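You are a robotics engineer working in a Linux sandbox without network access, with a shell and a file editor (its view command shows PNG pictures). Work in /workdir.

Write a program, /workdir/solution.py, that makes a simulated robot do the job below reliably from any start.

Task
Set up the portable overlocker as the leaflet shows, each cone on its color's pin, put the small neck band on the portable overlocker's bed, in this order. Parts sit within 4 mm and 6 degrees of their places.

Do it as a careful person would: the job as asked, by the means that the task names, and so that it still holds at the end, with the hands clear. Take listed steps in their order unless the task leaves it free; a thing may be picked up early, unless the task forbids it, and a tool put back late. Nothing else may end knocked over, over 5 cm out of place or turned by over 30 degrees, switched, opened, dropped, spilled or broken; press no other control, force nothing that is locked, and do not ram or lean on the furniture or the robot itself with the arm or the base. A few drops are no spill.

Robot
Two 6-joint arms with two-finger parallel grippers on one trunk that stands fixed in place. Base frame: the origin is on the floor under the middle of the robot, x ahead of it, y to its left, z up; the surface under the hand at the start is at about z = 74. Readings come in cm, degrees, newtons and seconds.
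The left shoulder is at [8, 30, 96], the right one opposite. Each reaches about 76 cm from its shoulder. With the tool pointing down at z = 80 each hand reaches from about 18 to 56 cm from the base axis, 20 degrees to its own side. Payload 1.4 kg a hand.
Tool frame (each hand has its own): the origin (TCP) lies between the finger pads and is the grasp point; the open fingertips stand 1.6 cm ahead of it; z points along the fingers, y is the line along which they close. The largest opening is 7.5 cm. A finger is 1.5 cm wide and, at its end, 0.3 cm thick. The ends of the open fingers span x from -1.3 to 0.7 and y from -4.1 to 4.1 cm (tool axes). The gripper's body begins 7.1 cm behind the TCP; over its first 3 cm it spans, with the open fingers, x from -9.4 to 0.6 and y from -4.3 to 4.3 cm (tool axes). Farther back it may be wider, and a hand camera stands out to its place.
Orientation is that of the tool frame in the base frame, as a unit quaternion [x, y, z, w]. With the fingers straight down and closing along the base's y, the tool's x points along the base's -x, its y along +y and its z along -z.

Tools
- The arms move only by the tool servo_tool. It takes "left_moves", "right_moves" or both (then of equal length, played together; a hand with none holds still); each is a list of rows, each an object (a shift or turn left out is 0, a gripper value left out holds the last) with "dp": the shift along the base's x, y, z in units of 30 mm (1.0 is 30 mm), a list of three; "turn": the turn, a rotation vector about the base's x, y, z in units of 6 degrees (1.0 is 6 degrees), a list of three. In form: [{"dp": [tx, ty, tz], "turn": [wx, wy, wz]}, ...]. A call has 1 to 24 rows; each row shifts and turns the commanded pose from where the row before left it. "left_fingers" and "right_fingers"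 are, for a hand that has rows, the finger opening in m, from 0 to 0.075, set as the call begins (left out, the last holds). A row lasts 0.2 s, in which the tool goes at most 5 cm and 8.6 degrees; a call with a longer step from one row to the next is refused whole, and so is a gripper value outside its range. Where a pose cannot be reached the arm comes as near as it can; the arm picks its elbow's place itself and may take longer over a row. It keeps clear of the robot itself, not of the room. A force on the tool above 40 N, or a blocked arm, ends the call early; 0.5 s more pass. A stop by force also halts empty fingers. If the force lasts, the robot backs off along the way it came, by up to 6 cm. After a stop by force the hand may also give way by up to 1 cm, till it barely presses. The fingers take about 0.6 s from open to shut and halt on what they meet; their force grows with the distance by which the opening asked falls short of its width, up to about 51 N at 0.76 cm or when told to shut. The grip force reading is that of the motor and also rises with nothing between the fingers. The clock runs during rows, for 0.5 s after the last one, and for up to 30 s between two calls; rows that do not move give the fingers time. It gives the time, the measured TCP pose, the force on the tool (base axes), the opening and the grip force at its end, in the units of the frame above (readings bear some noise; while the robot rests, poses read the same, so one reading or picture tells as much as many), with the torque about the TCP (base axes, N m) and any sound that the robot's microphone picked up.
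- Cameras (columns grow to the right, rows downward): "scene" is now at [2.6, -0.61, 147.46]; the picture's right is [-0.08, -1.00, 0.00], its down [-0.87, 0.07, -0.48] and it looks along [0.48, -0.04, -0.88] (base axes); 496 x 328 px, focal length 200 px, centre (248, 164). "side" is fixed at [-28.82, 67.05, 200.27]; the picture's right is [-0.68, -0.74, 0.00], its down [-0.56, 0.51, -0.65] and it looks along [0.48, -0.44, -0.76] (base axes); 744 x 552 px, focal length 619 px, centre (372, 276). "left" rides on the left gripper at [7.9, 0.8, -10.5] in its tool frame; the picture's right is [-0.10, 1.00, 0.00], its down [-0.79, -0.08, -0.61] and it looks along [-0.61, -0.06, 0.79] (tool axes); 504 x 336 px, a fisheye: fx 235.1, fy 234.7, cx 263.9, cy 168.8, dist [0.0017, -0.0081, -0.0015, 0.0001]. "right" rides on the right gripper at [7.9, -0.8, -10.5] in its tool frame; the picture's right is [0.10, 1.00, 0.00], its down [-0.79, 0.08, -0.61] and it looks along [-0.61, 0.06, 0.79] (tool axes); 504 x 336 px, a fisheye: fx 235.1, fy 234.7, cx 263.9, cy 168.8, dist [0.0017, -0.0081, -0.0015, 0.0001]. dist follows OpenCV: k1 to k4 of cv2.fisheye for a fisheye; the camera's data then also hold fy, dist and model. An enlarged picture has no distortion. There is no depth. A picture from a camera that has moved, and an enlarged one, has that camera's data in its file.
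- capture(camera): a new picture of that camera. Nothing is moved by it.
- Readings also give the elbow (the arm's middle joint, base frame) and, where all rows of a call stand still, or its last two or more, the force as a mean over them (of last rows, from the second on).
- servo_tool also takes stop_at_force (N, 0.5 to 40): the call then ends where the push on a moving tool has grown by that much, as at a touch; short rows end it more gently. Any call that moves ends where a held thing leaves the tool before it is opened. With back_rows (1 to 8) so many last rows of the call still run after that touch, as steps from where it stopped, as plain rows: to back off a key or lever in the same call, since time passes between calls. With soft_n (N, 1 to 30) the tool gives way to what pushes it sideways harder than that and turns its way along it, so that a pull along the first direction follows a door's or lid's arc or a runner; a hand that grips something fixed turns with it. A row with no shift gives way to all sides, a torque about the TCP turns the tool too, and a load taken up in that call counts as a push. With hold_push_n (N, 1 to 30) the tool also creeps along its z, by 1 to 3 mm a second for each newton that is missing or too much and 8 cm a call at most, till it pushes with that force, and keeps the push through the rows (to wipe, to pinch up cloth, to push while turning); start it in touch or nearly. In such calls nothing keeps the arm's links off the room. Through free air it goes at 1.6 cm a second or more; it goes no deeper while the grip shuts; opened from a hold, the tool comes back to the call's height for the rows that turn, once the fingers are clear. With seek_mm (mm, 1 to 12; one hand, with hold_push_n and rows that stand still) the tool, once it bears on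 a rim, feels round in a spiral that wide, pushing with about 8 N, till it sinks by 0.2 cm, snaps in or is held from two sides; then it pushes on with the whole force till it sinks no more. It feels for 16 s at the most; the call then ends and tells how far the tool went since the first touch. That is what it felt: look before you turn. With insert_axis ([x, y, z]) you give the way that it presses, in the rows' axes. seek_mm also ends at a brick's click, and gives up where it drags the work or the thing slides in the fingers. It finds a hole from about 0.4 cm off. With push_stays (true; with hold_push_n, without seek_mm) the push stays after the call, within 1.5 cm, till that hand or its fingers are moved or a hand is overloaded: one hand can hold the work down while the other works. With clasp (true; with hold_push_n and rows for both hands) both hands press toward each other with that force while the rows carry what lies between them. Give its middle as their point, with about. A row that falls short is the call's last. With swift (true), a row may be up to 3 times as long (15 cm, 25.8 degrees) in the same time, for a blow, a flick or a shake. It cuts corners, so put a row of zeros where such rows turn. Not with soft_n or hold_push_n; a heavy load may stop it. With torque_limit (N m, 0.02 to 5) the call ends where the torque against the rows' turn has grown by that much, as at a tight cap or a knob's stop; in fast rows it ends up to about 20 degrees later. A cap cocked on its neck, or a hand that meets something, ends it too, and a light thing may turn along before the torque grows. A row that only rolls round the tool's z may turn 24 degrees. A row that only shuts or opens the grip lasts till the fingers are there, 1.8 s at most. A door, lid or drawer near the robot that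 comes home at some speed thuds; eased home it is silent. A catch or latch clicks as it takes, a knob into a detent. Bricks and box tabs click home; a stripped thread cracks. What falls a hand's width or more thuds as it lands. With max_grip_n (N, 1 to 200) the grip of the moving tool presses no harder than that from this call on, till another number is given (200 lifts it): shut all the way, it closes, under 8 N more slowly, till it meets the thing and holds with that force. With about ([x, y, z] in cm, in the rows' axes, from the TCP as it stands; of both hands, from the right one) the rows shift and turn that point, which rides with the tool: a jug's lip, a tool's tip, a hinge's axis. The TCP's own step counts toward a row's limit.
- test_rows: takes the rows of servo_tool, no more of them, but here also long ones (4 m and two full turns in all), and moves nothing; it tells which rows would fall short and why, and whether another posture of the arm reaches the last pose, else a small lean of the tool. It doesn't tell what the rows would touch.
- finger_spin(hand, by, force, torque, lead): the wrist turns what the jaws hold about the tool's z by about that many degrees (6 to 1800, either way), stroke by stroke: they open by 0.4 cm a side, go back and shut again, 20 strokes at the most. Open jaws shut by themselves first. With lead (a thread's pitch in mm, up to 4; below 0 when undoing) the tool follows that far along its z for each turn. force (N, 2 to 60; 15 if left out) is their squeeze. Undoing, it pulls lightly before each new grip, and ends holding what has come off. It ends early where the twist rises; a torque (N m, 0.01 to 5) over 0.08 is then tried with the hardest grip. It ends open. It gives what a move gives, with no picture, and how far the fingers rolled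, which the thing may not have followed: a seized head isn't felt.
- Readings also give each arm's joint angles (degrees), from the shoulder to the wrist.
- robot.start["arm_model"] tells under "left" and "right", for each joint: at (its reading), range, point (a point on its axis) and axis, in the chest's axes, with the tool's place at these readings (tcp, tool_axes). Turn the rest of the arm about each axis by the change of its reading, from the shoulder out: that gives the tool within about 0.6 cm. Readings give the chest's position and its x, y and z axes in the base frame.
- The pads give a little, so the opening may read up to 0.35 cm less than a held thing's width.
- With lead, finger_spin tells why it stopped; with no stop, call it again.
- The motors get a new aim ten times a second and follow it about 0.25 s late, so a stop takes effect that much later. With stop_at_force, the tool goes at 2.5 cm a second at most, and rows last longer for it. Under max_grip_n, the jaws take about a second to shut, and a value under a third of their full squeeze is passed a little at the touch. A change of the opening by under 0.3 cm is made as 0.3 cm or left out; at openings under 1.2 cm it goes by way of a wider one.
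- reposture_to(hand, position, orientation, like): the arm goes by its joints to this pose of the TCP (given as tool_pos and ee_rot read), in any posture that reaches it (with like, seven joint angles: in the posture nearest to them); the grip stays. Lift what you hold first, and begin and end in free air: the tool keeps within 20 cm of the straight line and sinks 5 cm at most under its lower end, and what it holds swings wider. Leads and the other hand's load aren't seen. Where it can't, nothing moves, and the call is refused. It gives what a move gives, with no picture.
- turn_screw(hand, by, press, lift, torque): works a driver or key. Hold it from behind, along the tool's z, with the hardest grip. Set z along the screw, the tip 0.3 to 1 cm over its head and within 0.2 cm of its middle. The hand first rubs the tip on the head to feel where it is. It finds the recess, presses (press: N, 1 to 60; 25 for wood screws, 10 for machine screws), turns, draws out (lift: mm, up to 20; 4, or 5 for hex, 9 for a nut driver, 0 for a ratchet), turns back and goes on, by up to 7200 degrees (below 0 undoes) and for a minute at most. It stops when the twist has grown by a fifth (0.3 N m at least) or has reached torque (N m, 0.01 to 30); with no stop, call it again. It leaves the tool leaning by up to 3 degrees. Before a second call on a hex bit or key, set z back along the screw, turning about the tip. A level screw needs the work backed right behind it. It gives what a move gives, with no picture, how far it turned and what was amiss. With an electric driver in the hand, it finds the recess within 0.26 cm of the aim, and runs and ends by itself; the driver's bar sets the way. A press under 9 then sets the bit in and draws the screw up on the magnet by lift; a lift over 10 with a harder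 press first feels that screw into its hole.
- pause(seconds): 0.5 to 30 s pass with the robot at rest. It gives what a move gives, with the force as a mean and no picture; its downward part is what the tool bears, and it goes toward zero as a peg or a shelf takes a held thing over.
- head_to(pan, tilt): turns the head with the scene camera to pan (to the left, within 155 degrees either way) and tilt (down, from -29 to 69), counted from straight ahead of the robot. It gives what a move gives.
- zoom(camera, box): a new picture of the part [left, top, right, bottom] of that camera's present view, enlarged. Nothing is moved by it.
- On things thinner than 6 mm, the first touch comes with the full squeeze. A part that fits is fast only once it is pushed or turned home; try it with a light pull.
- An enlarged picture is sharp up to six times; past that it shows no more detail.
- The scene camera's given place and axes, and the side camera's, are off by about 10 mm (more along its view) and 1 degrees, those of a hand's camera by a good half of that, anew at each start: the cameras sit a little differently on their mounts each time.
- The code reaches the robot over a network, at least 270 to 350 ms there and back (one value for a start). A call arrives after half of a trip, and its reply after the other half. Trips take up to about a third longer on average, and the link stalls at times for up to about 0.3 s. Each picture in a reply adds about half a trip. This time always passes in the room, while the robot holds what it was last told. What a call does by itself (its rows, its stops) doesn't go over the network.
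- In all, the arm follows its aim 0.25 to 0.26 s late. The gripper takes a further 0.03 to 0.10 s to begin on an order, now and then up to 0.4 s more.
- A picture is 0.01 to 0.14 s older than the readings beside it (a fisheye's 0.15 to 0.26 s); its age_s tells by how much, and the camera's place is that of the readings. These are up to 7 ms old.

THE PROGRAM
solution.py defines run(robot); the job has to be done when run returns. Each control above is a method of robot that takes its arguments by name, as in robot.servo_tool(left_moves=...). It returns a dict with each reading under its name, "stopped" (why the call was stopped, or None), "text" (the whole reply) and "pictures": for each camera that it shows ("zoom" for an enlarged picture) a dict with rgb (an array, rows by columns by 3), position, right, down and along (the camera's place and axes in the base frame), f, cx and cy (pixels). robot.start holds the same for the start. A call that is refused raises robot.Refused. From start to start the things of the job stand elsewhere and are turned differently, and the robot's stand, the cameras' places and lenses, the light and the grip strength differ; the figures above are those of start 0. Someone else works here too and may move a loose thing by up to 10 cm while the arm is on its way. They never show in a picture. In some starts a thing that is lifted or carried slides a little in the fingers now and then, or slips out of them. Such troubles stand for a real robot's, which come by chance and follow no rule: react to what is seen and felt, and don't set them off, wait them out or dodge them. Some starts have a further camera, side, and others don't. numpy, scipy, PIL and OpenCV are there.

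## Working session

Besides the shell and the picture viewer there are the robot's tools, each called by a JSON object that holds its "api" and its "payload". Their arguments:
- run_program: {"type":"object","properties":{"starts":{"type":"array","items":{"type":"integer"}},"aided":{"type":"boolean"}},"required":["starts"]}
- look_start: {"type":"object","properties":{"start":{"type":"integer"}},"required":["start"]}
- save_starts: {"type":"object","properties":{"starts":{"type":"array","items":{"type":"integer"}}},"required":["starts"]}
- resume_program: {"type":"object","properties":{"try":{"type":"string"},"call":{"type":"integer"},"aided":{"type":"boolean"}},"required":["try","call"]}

Start 0 reads:
clock: 0.0
left_tool_pos: [39.69, 30.05, 88.6]
left_ee_rot: [0.003, 1.0, 0.003, -0.003]
left_force: [-0.3, -0.3, 0.7]
left_wrist_torque: [-0.06, -0.02, 0.01]
left_opening: 7.5
left_grasp_force: 0.0
left_joint angles: [0.1, 27.0, 0.0, 92.7, 60.6, 90.3, -0.2]
left_elbow: [20.01, 30.0, 119.51]
right_tool_pos: [39.75, -29.99, 88.49]
right_ee_rot: [-0.002, 1.0, 0.001, -0.003]
right_force: [0.4, -0.3, 0.5]
right_wrist_torque: [0.03, 0.0, 0.0]
right_opening: 7.5
right_grasp_force: 0.0
right_joint angles: [0.0, 27.1, 0.0, 92.8, 60.4, 89.9, -0.2]
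right_elbow: [20.01, -29.99, 119.48]
chest position: [0.0, 0.0, 96.0]
chest axes: [[1.0, 0.0, 0.0], [0.0, 1.0, 0.0], [0.0, 0.0, 1.0]]
head pan, tilt: [-4.8, 61.4]
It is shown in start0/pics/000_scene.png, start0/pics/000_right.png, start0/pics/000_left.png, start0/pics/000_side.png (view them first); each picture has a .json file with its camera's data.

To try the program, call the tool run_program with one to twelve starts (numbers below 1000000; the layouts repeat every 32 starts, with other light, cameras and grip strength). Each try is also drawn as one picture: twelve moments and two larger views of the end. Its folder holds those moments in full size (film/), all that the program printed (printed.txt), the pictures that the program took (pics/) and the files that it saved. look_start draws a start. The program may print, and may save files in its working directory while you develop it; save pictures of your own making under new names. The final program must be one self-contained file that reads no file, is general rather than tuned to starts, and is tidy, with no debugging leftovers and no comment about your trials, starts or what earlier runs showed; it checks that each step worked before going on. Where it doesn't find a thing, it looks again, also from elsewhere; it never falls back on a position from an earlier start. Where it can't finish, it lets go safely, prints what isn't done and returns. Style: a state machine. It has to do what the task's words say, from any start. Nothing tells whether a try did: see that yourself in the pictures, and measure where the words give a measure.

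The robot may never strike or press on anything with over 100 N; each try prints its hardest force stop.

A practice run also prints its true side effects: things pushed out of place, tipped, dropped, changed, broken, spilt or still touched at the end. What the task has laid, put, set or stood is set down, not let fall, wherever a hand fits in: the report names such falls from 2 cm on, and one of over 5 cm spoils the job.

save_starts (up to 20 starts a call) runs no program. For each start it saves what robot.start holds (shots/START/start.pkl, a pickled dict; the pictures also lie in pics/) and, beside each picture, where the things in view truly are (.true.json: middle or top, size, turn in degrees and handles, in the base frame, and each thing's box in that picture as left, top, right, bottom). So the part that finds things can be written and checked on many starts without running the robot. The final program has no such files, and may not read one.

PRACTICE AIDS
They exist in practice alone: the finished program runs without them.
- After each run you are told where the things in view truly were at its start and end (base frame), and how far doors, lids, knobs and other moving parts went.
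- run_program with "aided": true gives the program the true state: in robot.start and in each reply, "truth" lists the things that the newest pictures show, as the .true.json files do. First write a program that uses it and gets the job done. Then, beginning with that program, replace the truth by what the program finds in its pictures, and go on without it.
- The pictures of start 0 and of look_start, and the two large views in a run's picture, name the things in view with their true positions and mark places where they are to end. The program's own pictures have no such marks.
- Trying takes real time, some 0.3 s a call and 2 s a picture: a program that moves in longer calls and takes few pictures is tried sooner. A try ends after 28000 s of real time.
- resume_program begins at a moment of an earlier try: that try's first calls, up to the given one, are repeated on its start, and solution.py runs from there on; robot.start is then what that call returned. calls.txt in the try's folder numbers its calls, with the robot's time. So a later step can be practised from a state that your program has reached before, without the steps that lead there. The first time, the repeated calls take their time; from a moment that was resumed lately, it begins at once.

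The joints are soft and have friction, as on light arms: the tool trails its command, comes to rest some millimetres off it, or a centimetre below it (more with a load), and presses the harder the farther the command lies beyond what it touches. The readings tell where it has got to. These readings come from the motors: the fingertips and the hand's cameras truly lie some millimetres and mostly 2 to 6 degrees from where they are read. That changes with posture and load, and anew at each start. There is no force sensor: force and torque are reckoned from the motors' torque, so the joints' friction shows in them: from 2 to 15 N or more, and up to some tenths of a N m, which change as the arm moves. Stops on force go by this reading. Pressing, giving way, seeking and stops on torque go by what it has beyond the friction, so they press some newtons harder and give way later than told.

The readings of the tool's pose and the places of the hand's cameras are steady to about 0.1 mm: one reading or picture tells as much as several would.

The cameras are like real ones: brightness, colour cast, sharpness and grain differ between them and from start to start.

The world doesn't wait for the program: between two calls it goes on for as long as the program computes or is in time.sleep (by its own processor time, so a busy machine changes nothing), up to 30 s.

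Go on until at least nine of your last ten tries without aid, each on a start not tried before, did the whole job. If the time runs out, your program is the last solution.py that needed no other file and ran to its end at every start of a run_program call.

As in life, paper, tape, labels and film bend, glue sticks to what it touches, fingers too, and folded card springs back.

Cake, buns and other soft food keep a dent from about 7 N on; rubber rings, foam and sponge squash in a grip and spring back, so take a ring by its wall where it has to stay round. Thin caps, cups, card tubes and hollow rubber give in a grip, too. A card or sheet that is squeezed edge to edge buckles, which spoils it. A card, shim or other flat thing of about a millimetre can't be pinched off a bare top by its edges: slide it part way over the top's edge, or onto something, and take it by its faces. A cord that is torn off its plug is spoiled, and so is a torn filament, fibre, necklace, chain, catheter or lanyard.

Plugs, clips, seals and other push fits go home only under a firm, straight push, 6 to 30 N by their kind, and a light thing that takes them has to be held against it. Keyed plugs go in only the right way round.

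```bash
cd /workdir; ls -laR . | head -50; cat start0/pics/*.json
```

```text
.:
total 16
drwxr-xr-x  4 agent agent 4096 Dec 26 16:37 .
drwxr-xr-x 22 root  root  4096 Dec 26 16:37 ..
drwxr-xr-x  2 agent agent 4096 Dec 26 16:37 pics
drwxr-xr-x  3 agent agent 4096 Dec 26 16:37 start0

./pics:
total 8
drwxr-xr-x 2 agent agent 4096 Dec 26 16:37 .
drwxr-xr-x 4 agent agent 4096 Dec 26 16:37 ..

./start0:
total 12
drwxr-xr-x 3 agent agent 4096 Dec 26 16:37 .
drwxr-xr-x 4 agent agent 4096 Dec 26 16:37 ..
drwxr-xr-x 2 agent agent 4096 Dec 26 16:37 pics

./start0/pics:
total 1380
drwxr-xr-x 2 agent agent   4096 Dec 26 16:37 .
drwxr-xr-x 3 agent agent   4096 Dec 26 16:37 ..
-rw-r--r-- 1 agent agent    271 Jan  1  1970 000_left.json
-rw-r--r-- 1 agent agent 231514 Jan  1  1970 000_left.png
-rw-r--r-- 1 agent agent    271 Jan  1  1970 000_right.json
-rw-r--r-- 1 agent agent 224891 Jan  1  1970 000_right.png
-rw-r--r-- 1 agent agent    194 Jan  1  1970 000_scene.json
-rw-r--r-- 1 agent agent 257150 Jan  1  1970 000_scene.png
-rw-r--r-- 1 agent agent    196 Jan  1  1970 000_side.json
-rw-r--r-- 1 agent agent 669987 Jan  1  1970 000_side.png
{"position": [31.9, 30.82, 99.09], "right": [0.1041, 0.9945, 0.006], "down": [0.7904, -0.0864, 0.6064], "along": [0.6036, -0.0584, -0.7951], "f": 235.1, "cx": 263.9, "cy": 168.8, "fy": 234.7, "dist": [0.0017, -0.0081, -0.0015, 0.0001], "model": "fisheye", "age_s": 0.256}{"position": [31.82, -30.75, 98.98], "right": [-0.1008, 0.9949, 0.0045], "down": [0.7902, 0.0773, 0.608], "along": [0.6045, 0.0649, -0.794], "f": 235.1, "cx": 263.9, "cy": 168.8, "fy": 234.7, "dist": [0.0017, -0.0081, -0.0015, 0.0001], "model": "fisheye", "age_s": 0.188}{"position": [2.6, -0.61, 147.46], "right": [-0.0844, -0.9964, 0.0], "down": [-0.8749, 0.0741, -0.4786], "along":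 [0.4769, -0.0404, -0.878], "f": 200.2, "cx": 248.0, "cy": 164.0, "age_s": 0.108}{"position": [-28.82, 67.05, 200.27], "right": [-0.678, -0.7351, 0.0], "down": [-0.5559, 0.5127, -0.6543], "along": [0.481, -0.4436, -0.7562], "f": 619.4, "cx": 372.0, "cy": 276.0, "age_s": 0.116}
```

View /workdir/start0/pics/000_scene.png

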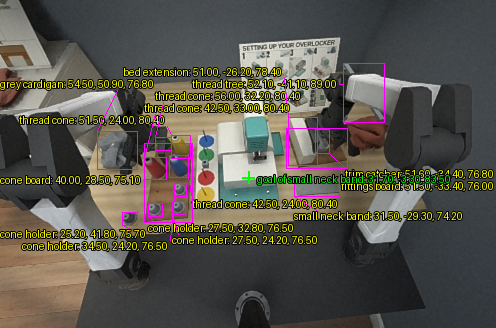

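View /workdir/start0/pics/000_side.png

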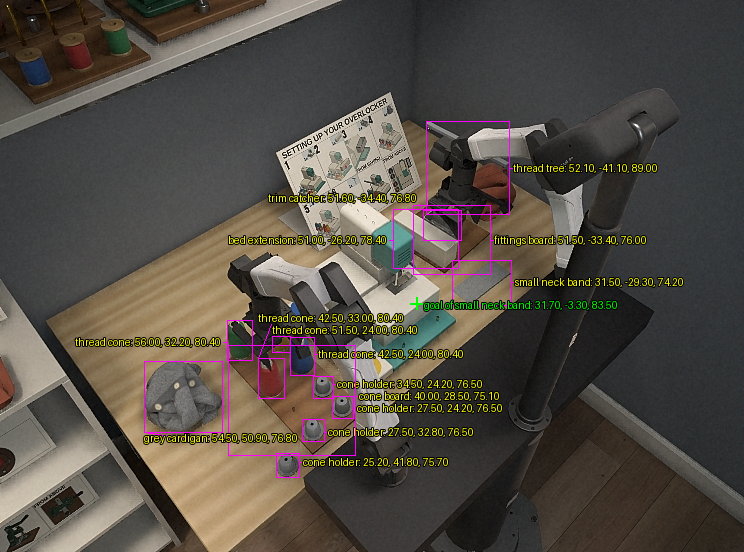

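View /workdir/start0/pics/000_left.png

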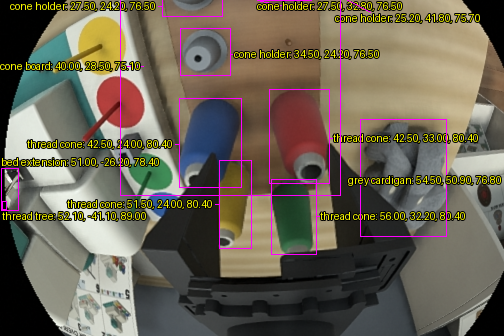

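View /workdir/start0/pics/000_right.png

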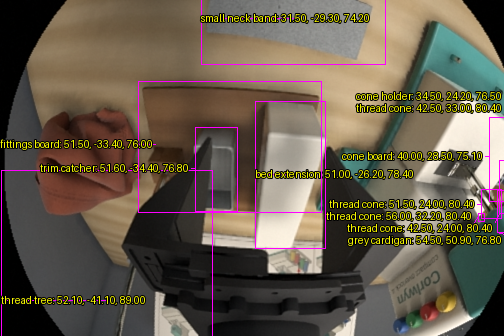

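```bash
cd /workdir; nproc; free -g; python3 -c "import cv2,scipy,numpy,PIL;print(cv2.__version__,scipy.__version__,numpy.__version__,PIL.__version__)"; python3 --version; pip list 2>/dev/null
cat > solution.py <<'E'
import numpy as np
from PIL import Image
def sv(r,name):
    for k,p in r['pictures'].items():
        Image.fromarray(np.asarray(p['rgb'])).save(f'{name}_{k}.png')
def run(robot):
    print({k:v for k,v in robot.start.items() if k!='pictures'})
    print(dir(robot))
    r=robot.zoom(camera='scene',box=[232,30,348,118]); sv(r,'a'); print(r['text'])
    r=robot.zoom(camera='side',box=[270,85,440,255]); sv(r,'b')
    r=robot.zoom(camera='scene',box=[190,100,300,210]); sv(r,'c')
    r=robot.zoom(camera='side',box=[320,190,480,380]); sv(r,'d')
    r=robot.head_to(pan=-15,tilt=40); sv(r,'e'); print(r['text'])
    r=robot.capture(camera='scene'); sv(r,'f'); print(r['text'])
E
```

```text
2
               total        used        free      shared  buff/cache   available
Mem:               3           0           3           0           0           3
Swap:              0           0           0
4.12.0 1.16.1 2.3.5 12.3.0
Python 3.13.15
```

{"api": "run_program", "payload": {"starts": [0], "aided": true}}

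```text
start 0: the program ran to its end; ended at 5 s after 6 calls; force stops 0; side effects: none; picture: runs/001_start0/film.png
truly, at the start (base frame, cm): cone holder middle [27.5, 32.8, 76.5], turned 90.0 degrees; thread cone middle [51.5, 24.0, 80.4], turned 90.0 degrees; cone holder middle [27.5, 24.2, 76.5], turned 90.0 degrees; thread cone middle [42.5, 33.0, 80.4], turned 90.0 degrees; cone holder middle [25.2, 41.8, 75.7], turned 60.0 degrees; thread cone middle [56.0, 32.2, 80.4], turned -167.0 degrees; cone holder middle [34.5, 24.2, 76.5], turned 90.0 degrees; thread cone middle [42.5, 24.0, 80.4], turned 90.0 degrees; thread tree middle [52.1, -41.1, 89.0], turned 4.0 degrees; bed extension middle [51.0, -26.2, 78.4], turned -86.0 degrees; trim catcher middle [51.6, -34.4, 76.8], turned 4.0 degrees; small neck band middle [31.5, -29.3, 74.2], its own corners [[28.0, -37.2, 74.1], [34.6, -37.3, 74.1], [34.9, -37.2, 74.2], [28.3, -37.2, 74.3]], 55% lying open; portable overlocker's bed top [31.7, -3.3, 83.5], turned 0.0 degrees; cone board middle [40.0, 28.5, 75.1], turned -90.0 degrees; fittings board middle [51.5, -33.4, 76.0], turned -86.0 degrees; grey cardigan middle [54.5, 50.9, 76.8], its own corners (two of the hem, then the upper outer ends) [[55.3, 58.3, 74.3], [61.5, 43.0, 74.3], [54.4, 45.4, 74.5], [48.8, 51.1, 74.2]], the middle of its top edge [60.3, 53.6, 74.2], 16% lying open
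truly, at the end (base frame, cm): cone holder middle [27.5, 32.8, 76.5], turned 90.0 degrees; thread cone middle [51.5, 24.0, 80.4], turned 90.0 degrees; cone holder middle [27.5, 24.2, 76.5], turned 90.0 degrees; thread cone middle [42.5, 33.0, 80.4], turned 90.0 degrees; cone holder middle [25.2, 41.8, 75.7], turned 60.0 degrees; thread cone middle [56.0, 32.2, 80.4], turned -167.0 degrees; cone holder middle [34.5, 24.2, 76.5], turned 90.0 degrees; thread cone middle [42.5, 24.0, 80.4], turned 90.0 degrees; thread tree middle [52.1, -41.1, 89.0], turned 4.0 degrees; bed extension middle [51.0, -26.2, 78.4], turned -86.0 degrees; trim catcher middle [51.6, -34.4, 76.8], turned 4.0 degrees; small neck band middle [31.5, -29.3, 74.2], its own corners [[28.0, -37.2, 74.1], [34.6, -37.3, 74.1], [34.9, -37.2, 74.2], [28.3, -37.2, 74.3]], 55% lying open; portable overlocker's bed top [31.7, -3.3, 83.5], turned 0.0 degrees; cone board middle [40.0, 28.5, 75.1], turned -90.0 degrees; fittings board middle [51.5, -33.4, 76.0], turned -86.0 degrees; grey cardigan middle [54.5, 50.9, 76.8], its own corners (two of the hem, then the upper outer ends) [[55.3, 58.3, 74.3], [61.5, 43.0, 74.3], [54.4, 45.4, 74.5], [48.8, 51.1, 74.2]], the middle of its top edge [60.3, 53.6, 74.2], 16% lying open
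 'range': [[-148.0, 173.0], [-88.0, 118.0], [0.0, 0.0], [2.0, 175.0], [-88.0, 88.0], [2.0, 178.0], [-118.0, 118.0]], 'point': [[6.0, 30.0, -4.09], [8.0, 29.99, 0.0], [8.0, 29.99, 0.0], [19.99, 29.97, 23.52], [44.24, 29.93, 16.58], [48.14, 29.92, 9.15], [44.17, 29.95, 5.65]], 'axis': [[0.0, 0.0, -1.0], [0.0018, 1.0, 0.0], [0.0, 0.0, 0.0], [0.0018, 1.0, 0.0], [0.0018, 1.0, 0.0], [1.0, -0.0018, -0.0065], [0.0065, -0.0049, 1.0]], 'slides': [False, False, False, False, False, False, False], 'tcp': [39.69, 30.04, -7.42], 'tool_axes': [[-1.0, 0.0059, 0.0065], [0.0059, 1.0, 0.0048], [-0.0065, 0.0049, -1.0]]}, 'right': {'at': [-0.01, 27.09, 0.0, 92.8, 60.42, 89.86, -0.24], 'range': [[-148.0, 173.0], [-88.0, 118.0], [0.0, 0.0], [2.0, 175.0], [-88.0, 88.0], [2.0, 178.0], [-118.0, 118.0]], 'point': [[6.0, -30.0, -4.09], [8.0, -30.0, 0.0], [8.0, -30.0, 0.0], [20.02, -30.0, 23.5], [44.25, -30.0, 16.5], [48.16, -30.01, 9.07], [44.2, -30.0, 5.57]], 'axis': [[0.0, 0.0, 1.0], [0.0002, 1.0, 0.0], [0.0, 0.0, 0.0], [0.0002, 1.0, 0.0], [0.0002, 1.0, 0.0], [-1.0, 0.0002, 0.0053], [-0.0053, 0.0024, -1.0]], 'slides': [False, False, False, False, False, False, False], 'tcp': [39.73, -29.99, -7.51], 'tool_axes': [[-1.0, -0.004, 0.0053], [-0.004, 1.0, 0.0024], [-0.0053, 0.0024, -1.0]]}}}
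['Refused', '__class__', '__delattr__', '__dict__', '__dir__', '__doc__', '__eq__', '__firstlineno__', '__format__', '__ge__', '__getattr__', '__getattribute__', '__getstate__', '__gt__', '__hash__', '__init__', '__init_subclass__', '__le__', '__lt__', '__module__', '__ne__', '__new__', '__reduce__', '__reduce_ex__', '__repr__', '__setattr__', '__sizeof__', '__static_attributes__', '__str__', '__subclasshook__', '__weakref__', '_answer', '_n', 'start']
3.73 times; it has an f, cx and cy of its own
clock: 3.9
left_tool_pos: [39.68, 30.03, 88.6]
left_ee_rot: [0.004, 1.0, 0.003, -0.003]
left_force: [0.4, -0.2, -0.3]
left_wrist_torque: [0.03, -0.02, 0.0]
left_opening: 7.5
left_grasp_force: 0.0
left_joint angles: [0.1, 27.0, 0.0, 92.7, 60.6, 90.3, -0.2]
left_elbow: [20.01, 30.0, 119.51]
right_tool_pos: [39.74, -29.99, 88.49]
right_ee_rot: [-0.002, 1.0, 0.001, -0.003]
right_force: [0.1, -0.1, -0.1]
right_wrist_torque: [0.0, -0.04, -0.01]
right_opening: 7.5
right_grasp_force: 0.0
right_joint angles: [0.0, 27.1, 0.0, 92.8, 60.4, 89.9, -0.2]
right_elbow: [20.01, -29.99, 119.48]
chest position: [0.0, 0.0, 96.0]
chest axes: [[1.0, 0.0, 0.0], [0.0, 1.0, 0.0], [0.0, 0.0, 1.0]]
head pan, tilt: [-15.0, 40.0]
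taken
```

{"api": "save_starts", "payload": {"starts": [0,1,2,3,4,5,6,7,8,9,10,11,12,13,14,15]}}

```text
shots/0: start.pkl, pics/000_scene.true.json, pics/000_right.true.json, pics/000_left.true.json, pics/000_side.true.json
shots/1: start.pkl, pics/000_scene.true.json, pics/000_right.true.json, pics/000_left.true.json, pics/000_side.true.json
shots/2: start.pkl, pics/000_scene.true.json, pics/000_right.true.json, pics/000_left.true.json, pics/000_side.true.json
shots/3: start.pkl, pics/000_scene.true.json, pics/000_right.true.json, pics/000_left.true.json, pics/000_side.true.json
shots/4: start.pkl, pics/000_scene.true.json, pics/000_right.true.json, pics/000_left.true.json, pics/000_side.true.json
shots/5: start.pkl, pics/000_scene.true.json, pics/000_right.true.json, pics/000_left.true.json, pics/000_side.true.json
shots/6: start.pkl, pics/000_scene.true.json, pics/000_right.true.json, pics/000_left.true.json, pics/000_side.true.json
shots/7: start.pkl, pics/000_scene.true.json, pics/000_right.true.json, pics/000_left.true.json, pics/000_side.true.json
shots/8: start.pkl, pics/000_scene.true.json, pics/000_right.true.json, pics/000_left.true.json, pics/000_side.true.json
shots/9: start.pkl, pics/000_scene.true.json, pics/000_right.true.json, pics/000_left.true.json, pics/000_side.true.json
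shots/10: start.pkl, pics/000_scene.true.json, pics/000_right.true.json, pics/000_left.true.json, pics/000_side.true.json
shots/11: start.pkl, pics/000_scene.true.json, pics/000_right.true.json, pics/000_left.true.json, pics/000_side.true.json
shots/12: start.pkl, pics/000_scene.true.json, pics/000_right.true.json, pics/000_left.true.json, pics/000_side.true.json
shots/13: start.pkl, pics/000_scene.true.json, pics/000_right.true.json, pics/000_left.true.json, pics/000_side.true.json
shots/14: start.pkl, pics/000_scene.true.json, pics/000_right.true.json, pics/000_left.true.json, pics/000_side.true.json
shots/15: start.pkl, pics/000_scene.true.json, pics/000_right.true.json, pics/000_left.true.json, pics/000_side.true.json
```

```bash
cd /workdir; ls -R runs/001_start0 shots/0; cat runs/001_start0/calls.txt; head -c 6000 runs/001_start0/printed.txt; echo; cat shots/0/pics/000_scene.true.json
```

```text
runs/001_start0:
a_zoom.png
b_zoom.png
c_zoom.png
calls.txt
d_zoom.png
f_scene.png
film
film.png
pics
printed.txt
solution.py

runs/001_start0/film:
00_0s.png
01_0s.png
02_0s.png
03_4s.png
04_4s.png
05_4s.png
06_4s.png
07_4s.png
08_4s.png
09_5s.png
10_5s.png
11_5s.png

runs/001_start0/pics:
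000_left.json
000_left.png
000_right.json
000_right.png
000_scene.json
000_scene.png
000_side.json
000_side.png
001_zoom.json
001_zoom.png
002_zoom.json
002_zoom.png
003_zoom.json
003_zoom.png
004_zoom.json
004_zoom.png
006_scene.json
006_scene.png

shots/0:
pics
start.pkl

shots/0/pics:
000_left.json
000_left.png
000_left.true.json
000_right.json
000_right.png
000_right.true.json
000_scene.json
000_scene.png
000_scene.true.json
000_side.json
000_side.png
000_side.true.json
1 0.2 s zoom
2 0.7 s zoom
3 1.4 s zoom
4 2.0 s zoom
5 3.9 s head_to
6 4.2 s capture
{'stopped': None, 'text': 'clock: 0.0\nleft_tool_pos: [39.69, 30.05, 88.6]\nleft_ee_rot: [0.003, 1.0, 0.003, -0.003]\nleft_force: [-0.3, -0.3, 0.7]\nleft_wrist_torque: [-0.06, -0.02, 0.01]\nleft_opening: 7.5\nleft_grasp_force: 0.0\nleft_joint angles: [0.1, 27.0, 0.0, 92.7, 60.6, 90.3, -0.2]\nleft_elbow: [20.01, 30.0, 119.51]\nright_tool_pos: [39.75, -29.99, 88.49]\nright_ee_rot: [-0.002, 1.0, 0.001, -0.003]\nright_force: [0.4, -0.3, 0.5]\nright_wrist_torque: [0.03, 0.0, 0.0]\nright_opening: 7.5\nright_grasp_force: 0.0\nright_joint angles: [0.0, 27.1, 0.0, 92.8, 60.4, 89.9, -0.2]\nright_elbow: [20.01, -29.99, 119.48]\nchest position: [0.0, 0.0, 96.0]\nchest axes: [[1.0, 0.0, 0.0], [0.0, 1.0, 0.0], [0.0, 0.0, 1.0]]\nhead pan, tilt: [-4.8, 61.4]', 'clock': 0.0, 'left_tool_pos': [39.69, 30.05, 88.6], 'left_ee_rot': [0.003, 1.0, 0.003, -0.003], 'left_force': [-0.3, -0.3, 0.7], 'left_wrist_torque': [-0.06, -0.02, 0.01], 'left_opening': 7.5, 'left_grasp_force': 0.0, 'left_joint angles': [0.1, 27.0, 0.0, 92.7, 60.6, 90.3, -0.2], 'left_elbow': [20.01, 30.0, 119.51], 'right_tool_pos': [39.75, -29.99, 88.49], 'right_ee_rot': [-0.002, 1.0, 0.001, -0.003], 'right_force': [0.4, -0.3, 0.5], 'right_wrist_torque': [0.03, 0.0, 0.0], 'right_opening':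 7.5, 'right_grasp_force': 0.0, 'right_joint angles': [0.0, 27.1, 0.0, 92.8, 60.4, 89.9, -0.2], 'right_elbow': [20.01, -29.99, 119.48], 'chest position': [0.0, 0.0, 96.0], 'chest axes': [[1.0, 0.0, 0.0], [0.0, 1.0, 0.0], [0.0, 0.0, 1.0]], 'head pan, tilt': [-4.8, 61.4], 'truth': [{'name': 'cone holder', 'centre': [27.5, 32.8, 76.5], 'size': [4.8, 4.6, 3.4], 'yaw': 90.0, 'tilt': 0, 'foot_top_z': [74.8, 78.2]}, {'name': 'thread cone', 'centre': [51.5, 24.0, 80.4], 'size': [5.7, 5.4, 11.3], 'yaw': 90.0, 'tilt': 0, 'foot_top_z': [74.8, 86.1]}, {'name': 'cone holder', 'centre': [27.5, 24.2, 76.5], 'size': [4.8, 4.6, 3.4], 'yaw': 90.0, 'tilt': 0, 'foot_top_z': [74.8, 78.2]}, {'name': 'thread cone', 'centre': [42.5, 33.0, 80.4], 'size': [5.7, 5.4, 11.3], 'yaw': 90.0, 'tilt': 0, 'foot_top_z': [74.8, 86.1]}, {'name': 'cone holder', 'centre': [25.2, 41.8, 75.7], 'size': [4.8, 4.6, 3.4], 'yaw': 60.0, 'tilt': 0, 'foot_top_z': [74.0, 77.4]}, {'name': 'thread cone', 'centre': [56.0, 32.2, 80.4], 'size': [5.7, 5.4, 11.3], 'yaw': -167.0, 'tilt': 0, 'foot_top_z': [74.8, 86.1]}, {'name': 'cone holder', 'centre': [34.5, 24.2, 76.5], 'size': [4.8, 4.6, 3.4], 'yaw': 90.0, 'tilt': 0, 'foot_top_z': [74.8, 78.2]}, {'name': 'thread cone', 'centre': [42.5, 24.0, 80.4], 'size': [5.7, 5.4, 11.3], 'yaw': 90.0, 'tilt': 0, 'foot_top_z': [74.8, 86.1]}, {'name': 'thread tree', 'centre': [52.1, -41.1, 89.0], 'size': [26.4, 1.5, 28.4], 'yaw': 4.0, 'tilt': 1, 'foot_top_z': [74.8, 103.2]}, {'name': 'bed extension', 'centre': [51.0, -26.2, 78.4], 'size': [5.5, 19.2, 7.3], 'yaw': -86.0, 'tilt': 0, 'foot_top_z': [74.8, 82.1]}, {'name': 'trim catcher', 'centre': [51.6, -34.4, 76.8], 'size': [11.0, 4.5, 4.0], 'yaw': 4.0, 'tilt': 0, 'foot_top_z': [74.8, 78.8]}, {'name': 'small neck band', 'centre': [31.5, -29.3,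 74.2], 'corners': [[28.3, -20.7, 74.1], [28.0, -37.2, 74.1], [34.9, -37.2, 74.2], [34.9, -20.7, 74.1]], 'top_z': 74.3, 'own_corners': [[28.0, -37.2, 74.1], [34.6, -37.3, 74.1], [34.9, -37.2, 74.2], [28.3, -37.2, 74.3]], 'lies_open': 0.55}, {'name': "portable overlocker's bed", 'top': [31.7, -3.3, 83.5], 'size': [11.2, 20.0], 'yaw': 0.0}, {'name': 'cone board', 'centre': [40.0, 28.5, 75.1], 'size': [15.5, 33.0, 2.2], 'yaw': -90.0, 'tilt': 0, 'foot_top_z': [74.0, 76.2]}, {'name': 'fittings board', 'centre': [51.5, -33.4, 76.0], 'size': [21.0, 21.0, 4.0], 'yaw': -86.0, 'tilt': 0, 'foot_top_z': [74.0, 78.0]}, {'name': 'grey cardigan', 'centre': [54.5, 50.9, 76.8], 'corners': [[47.0, 44.2, 74.5], [60.9, 42.4, 74.3], [61.3, 54.1, 74.8], [45.9, 54.7, 77.6]], 'top_z': 83.2, 'own_corners': [[55.3, 58.3, 74.3], [61.5, 43.0, 74.3], [54.4, 45.4, 74.5], [48.8, 51.1, 74.2]], 'lies_open': 0.16, 'neck': [60.3, 53.6, 74.2]}], 'arm_model': {'left': {'at': [0.1, 27.02, 0.0, 92.71, 60.64, 90.28, -0.23], 'range': [[-148.0, 173.0], [-88.0, 118.0], [0.0, 0.0], [2.0, 175.0], [-88.0, 88.0], [2.0, 178.0], [-118.0, 118.0]], 'point': [[6.0, 30.0, -4.09], [8.0, 29.99, 0.0], [8.0, 29.99, 0.0], [19.99, 29.97, 23.52], [44.24, 29.93, 16.58], [48.14, 29.92, 9.15], [44.17, 29.95, 5.65]], 'axis': [[0.0, 0.0, -1.0], [0.0018, 1.0, 0.0], [0.0, 0.0, 0.0], [0.0018, 1.0, 0.0], [0.0018, 1.0, 0.0], [1.0, -0.0018, -0.0065], [0.0065, -0.0049, 1.0]], 'slides': [False, False, False, False, False, False, False], 'tcp': [39.69, 30.04, -7.42], 'tool_axes': [[-1.0, 0.0059, 0.0065], [0.0059, 1.0, 0.0048], [-0.0065, 0.0049, -1.0]]}, 'right': {'at': [-0.01, 27.09, 0.0, 92.8, 60.42, 89.86, -0.24], 'range': [[-148.0, 173.0], [-88.0, 118.0], [0.0, 0.0], [2.0, 175.0], [-88.0, 88.0], [2.0, 178.0], [-118.0, 118.0]], 'point': [[6.0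, -30.0, -4.09], [8.0, -30.0, 0.0], [8.0, -30.0, 0.0], [20.02, -30.0, 23.5], [44.25, -30.0, 16.5], [48.16, -30.01, 9.07], [44.2, -30.0, 5.57]], 'axis': [[0.0, 0.0, 1.0], [0.0002, 1.0, 0.0], [0.0, 0.0, 0.0], [0.0002, 1.0, 0.0], [0.0002, 1.0, 0.0], [-1.0, 0.0002, 0.0053], [-0.0053, 0.0024, -1.0]], 'slides': [False, False, False, False, False, False, False], 'tcp': [39.73, -29.99, -7.51], 'tool_axes': [[-1.0, -0.004, 0.0053], [-0.004, 1.0, 0.0024], [-0.0053, 0.0024, -1.0]]}}}
['Refused', '__class__', '__delattr__', '__dict__', '__dir__', '__doc__', '__eq__', '__firstlineno__', '__format__', '__ge__', '__getattr__', '__getattribute__', '__getstate__', '__gt__', '__hash__', '__init__', '__init_subclass__', '__le__', '__lt__', '__module__', '__ne__', '__new__', '__reduce__', '__reduce_ex__', '__repr__', '__setattr__', '__sizeof__', '__static_attributes__', '__str__', '__subclasshook__', '__weakref__', '_answer', '_n', 'start']
3.73 times; it has an f, cx and cy of its own
clock: 3.9
left_tool_pos: [39.68, 30.03, 88.6]
left_ee_rot: [0.004, 1.0, 0.003, -0.003]
left_force: [0.4, -0.2, -0.3]
left_wrist_torque: [0.03, -0.02, 0.0]
left_openi
{"time_s": 0.0, "things": [{"name": "cone holder", "centre": [27.5, 32.8, 76.5], "size": [4.8, 4.6, 3.4], "yaw": 90.0, "tilt": 0, "foot_top_z": [74.8, 78.2], "box": [148, 203, 162, 216]}, {"name": "thread cone", "centre": [51.5, 24.0, 80.4], "size": [5.7, 5.4, 11.3], "yaw": 90.0, "tilt": 0, "foot_top_z": [74.8, 86.1], "box": [171, 135, 190, 158]}, {"name": "cone holder", "centre": [27.5, 24.2, 76.5], "size": [4.8, 4.6, 3.4], "yaw": 90.0, "tilt": 0, "foot_top_z": [74.8, 78.2], "box": [172, 201, 185, 214]}, {"name": "thread cone", "centre": [42.5, 33.0, 80.4], "size": [5.7, 5.4, 11.3], "yaw": 90.0, "tilt": 0, "foot_top_z": [74.8, 86.1], "box": [144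, 157, 166, 179]}, {"name": "cone holder", "centre": [25.2, 41.8, 75.7], "size": [4.8, 4.6, 3.4], "yaw": 60.0, "tilt": 0, "foot_top_z": [74.0, 77.4], "box": [122, 212, 137, 225]}, {"name": "thread cone", "centre": [56.0, 32.2, 80.4], "size": [5.7, 5.4, 11.3], "yaw": -167.0, "tilt": 0, "foot_top_z": [74.8, 86.1], "box": [155, 137, 171, 150]}, {"name": "cone holder", "centre": [34.5, 24.2, 76.5], "size": [4.8, 4.6, 3.4], "yaw": 90.0, "tilt": 0, "foot_top_z": [74.8, 78.2], "box": [174, 183, 186, 196]}, {"name": "thread cone", "centre": [42.5, 24.0, 80.4], "size": [5.7, 5.4, 11.3], "yaw": 90.0, "tilt": 0, "foot_top_z": [74.8, 86.1], "box": [169, 155, 188, 177]}, {"name": "thread tree", "centre": [52.1, -41.1, 89.0], "size": [26.4, 1.5, 28.4], "yaw": 4.0, "tilt": 1, "foot_top_z": [74.8, 103.2], "box": [343, 63, 384, 122]}, {"name": "bed extension", "centre": [51.0, -26.2, 78.4], "size": [5.5, 19.2, 7.3], "yaw": -86.0, "tilt": 0, "foot_top_z": [74.8, 82.1], "box": [288, 117, 317, 165]}, {"name": "trim catcher", "centre": [51.6, -34.4, 76.8], "size": [11.0, 4.5, 4.0], "yaw": 4.0, "tilt": 0, "foot_top_z": [74.8, 78.8], "box": [315, 129, 329, 153]}, {"name": "small neck band", "centre": [31.5, -29.3, 74.2], "corners": [[28.3, -20.7, 74.1], [28.0, -37.2, 74.1], [34.9, -37.2, 74.2], [34.9, -20.7, 74.1]], "top_z": 74.3, "own_corners": [[28.0, -37.2, 74.1], [34.6, -37.3, 74.1], [34.9, -37.2, 74.2], [28.3, -37.2, 74.3]], "lies_open": 0.55, "box": [294, 177, 339, 196]}, {"name": "portable overlocker's bed", "top": [31.7, -3.3, 83.5], "size": [11.2, 20.0], "yaw": 0.0}, {"name": "cone board", "centre": [40.0, 28.5, 75.1], "size": [15.5, 33.0, 2.2], "yaw": -90.0, "tilt": 0, "foot_top_z": [74.0, 76.2], "box": [144, 143, 192, 222]}, {"name": "fittings board", "centre": [51.5, -33.4, 76.0],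 "size": [21.0, 21.0, 4.0], "yaw": -86.0, "tilt": 0, "foot_top_z": [74.0, 78.0], "box": [286, 128, 347, 168]}, {"name": "grey cardigan", "centre": [54.5, 50.9, 76.8], "corners": [[47.0, 44.2, 74.5], [60.9, 42.4, 74.3], [61.3, 54.1, 74.8], [45.9, 54.7, 77.6]], "top_z": 83.2, "own_corners": [[55.3, 58.3, 74.3], [61.5, 43.0, 74.3], [54.4, 45.4, 74.5], [48.8, 51.1, 74.2]], "lies_open": 0.16, "neck": [60.3, 53.6, 74.2], "box": [97, 131, 137, 169]}]}
```

View /workdir/runs/001_start0/a_zoom.png

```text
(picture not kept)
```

View /workdir/runs/001_start0/b_zoom.png

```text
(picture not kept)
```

View /workdir/runs/001_start0/c_zoom.png

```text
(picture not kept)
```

View /workdir/runs/001_start0/d_zoom.png

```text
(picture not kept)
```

View /workdir/runs/001_start0/film.png

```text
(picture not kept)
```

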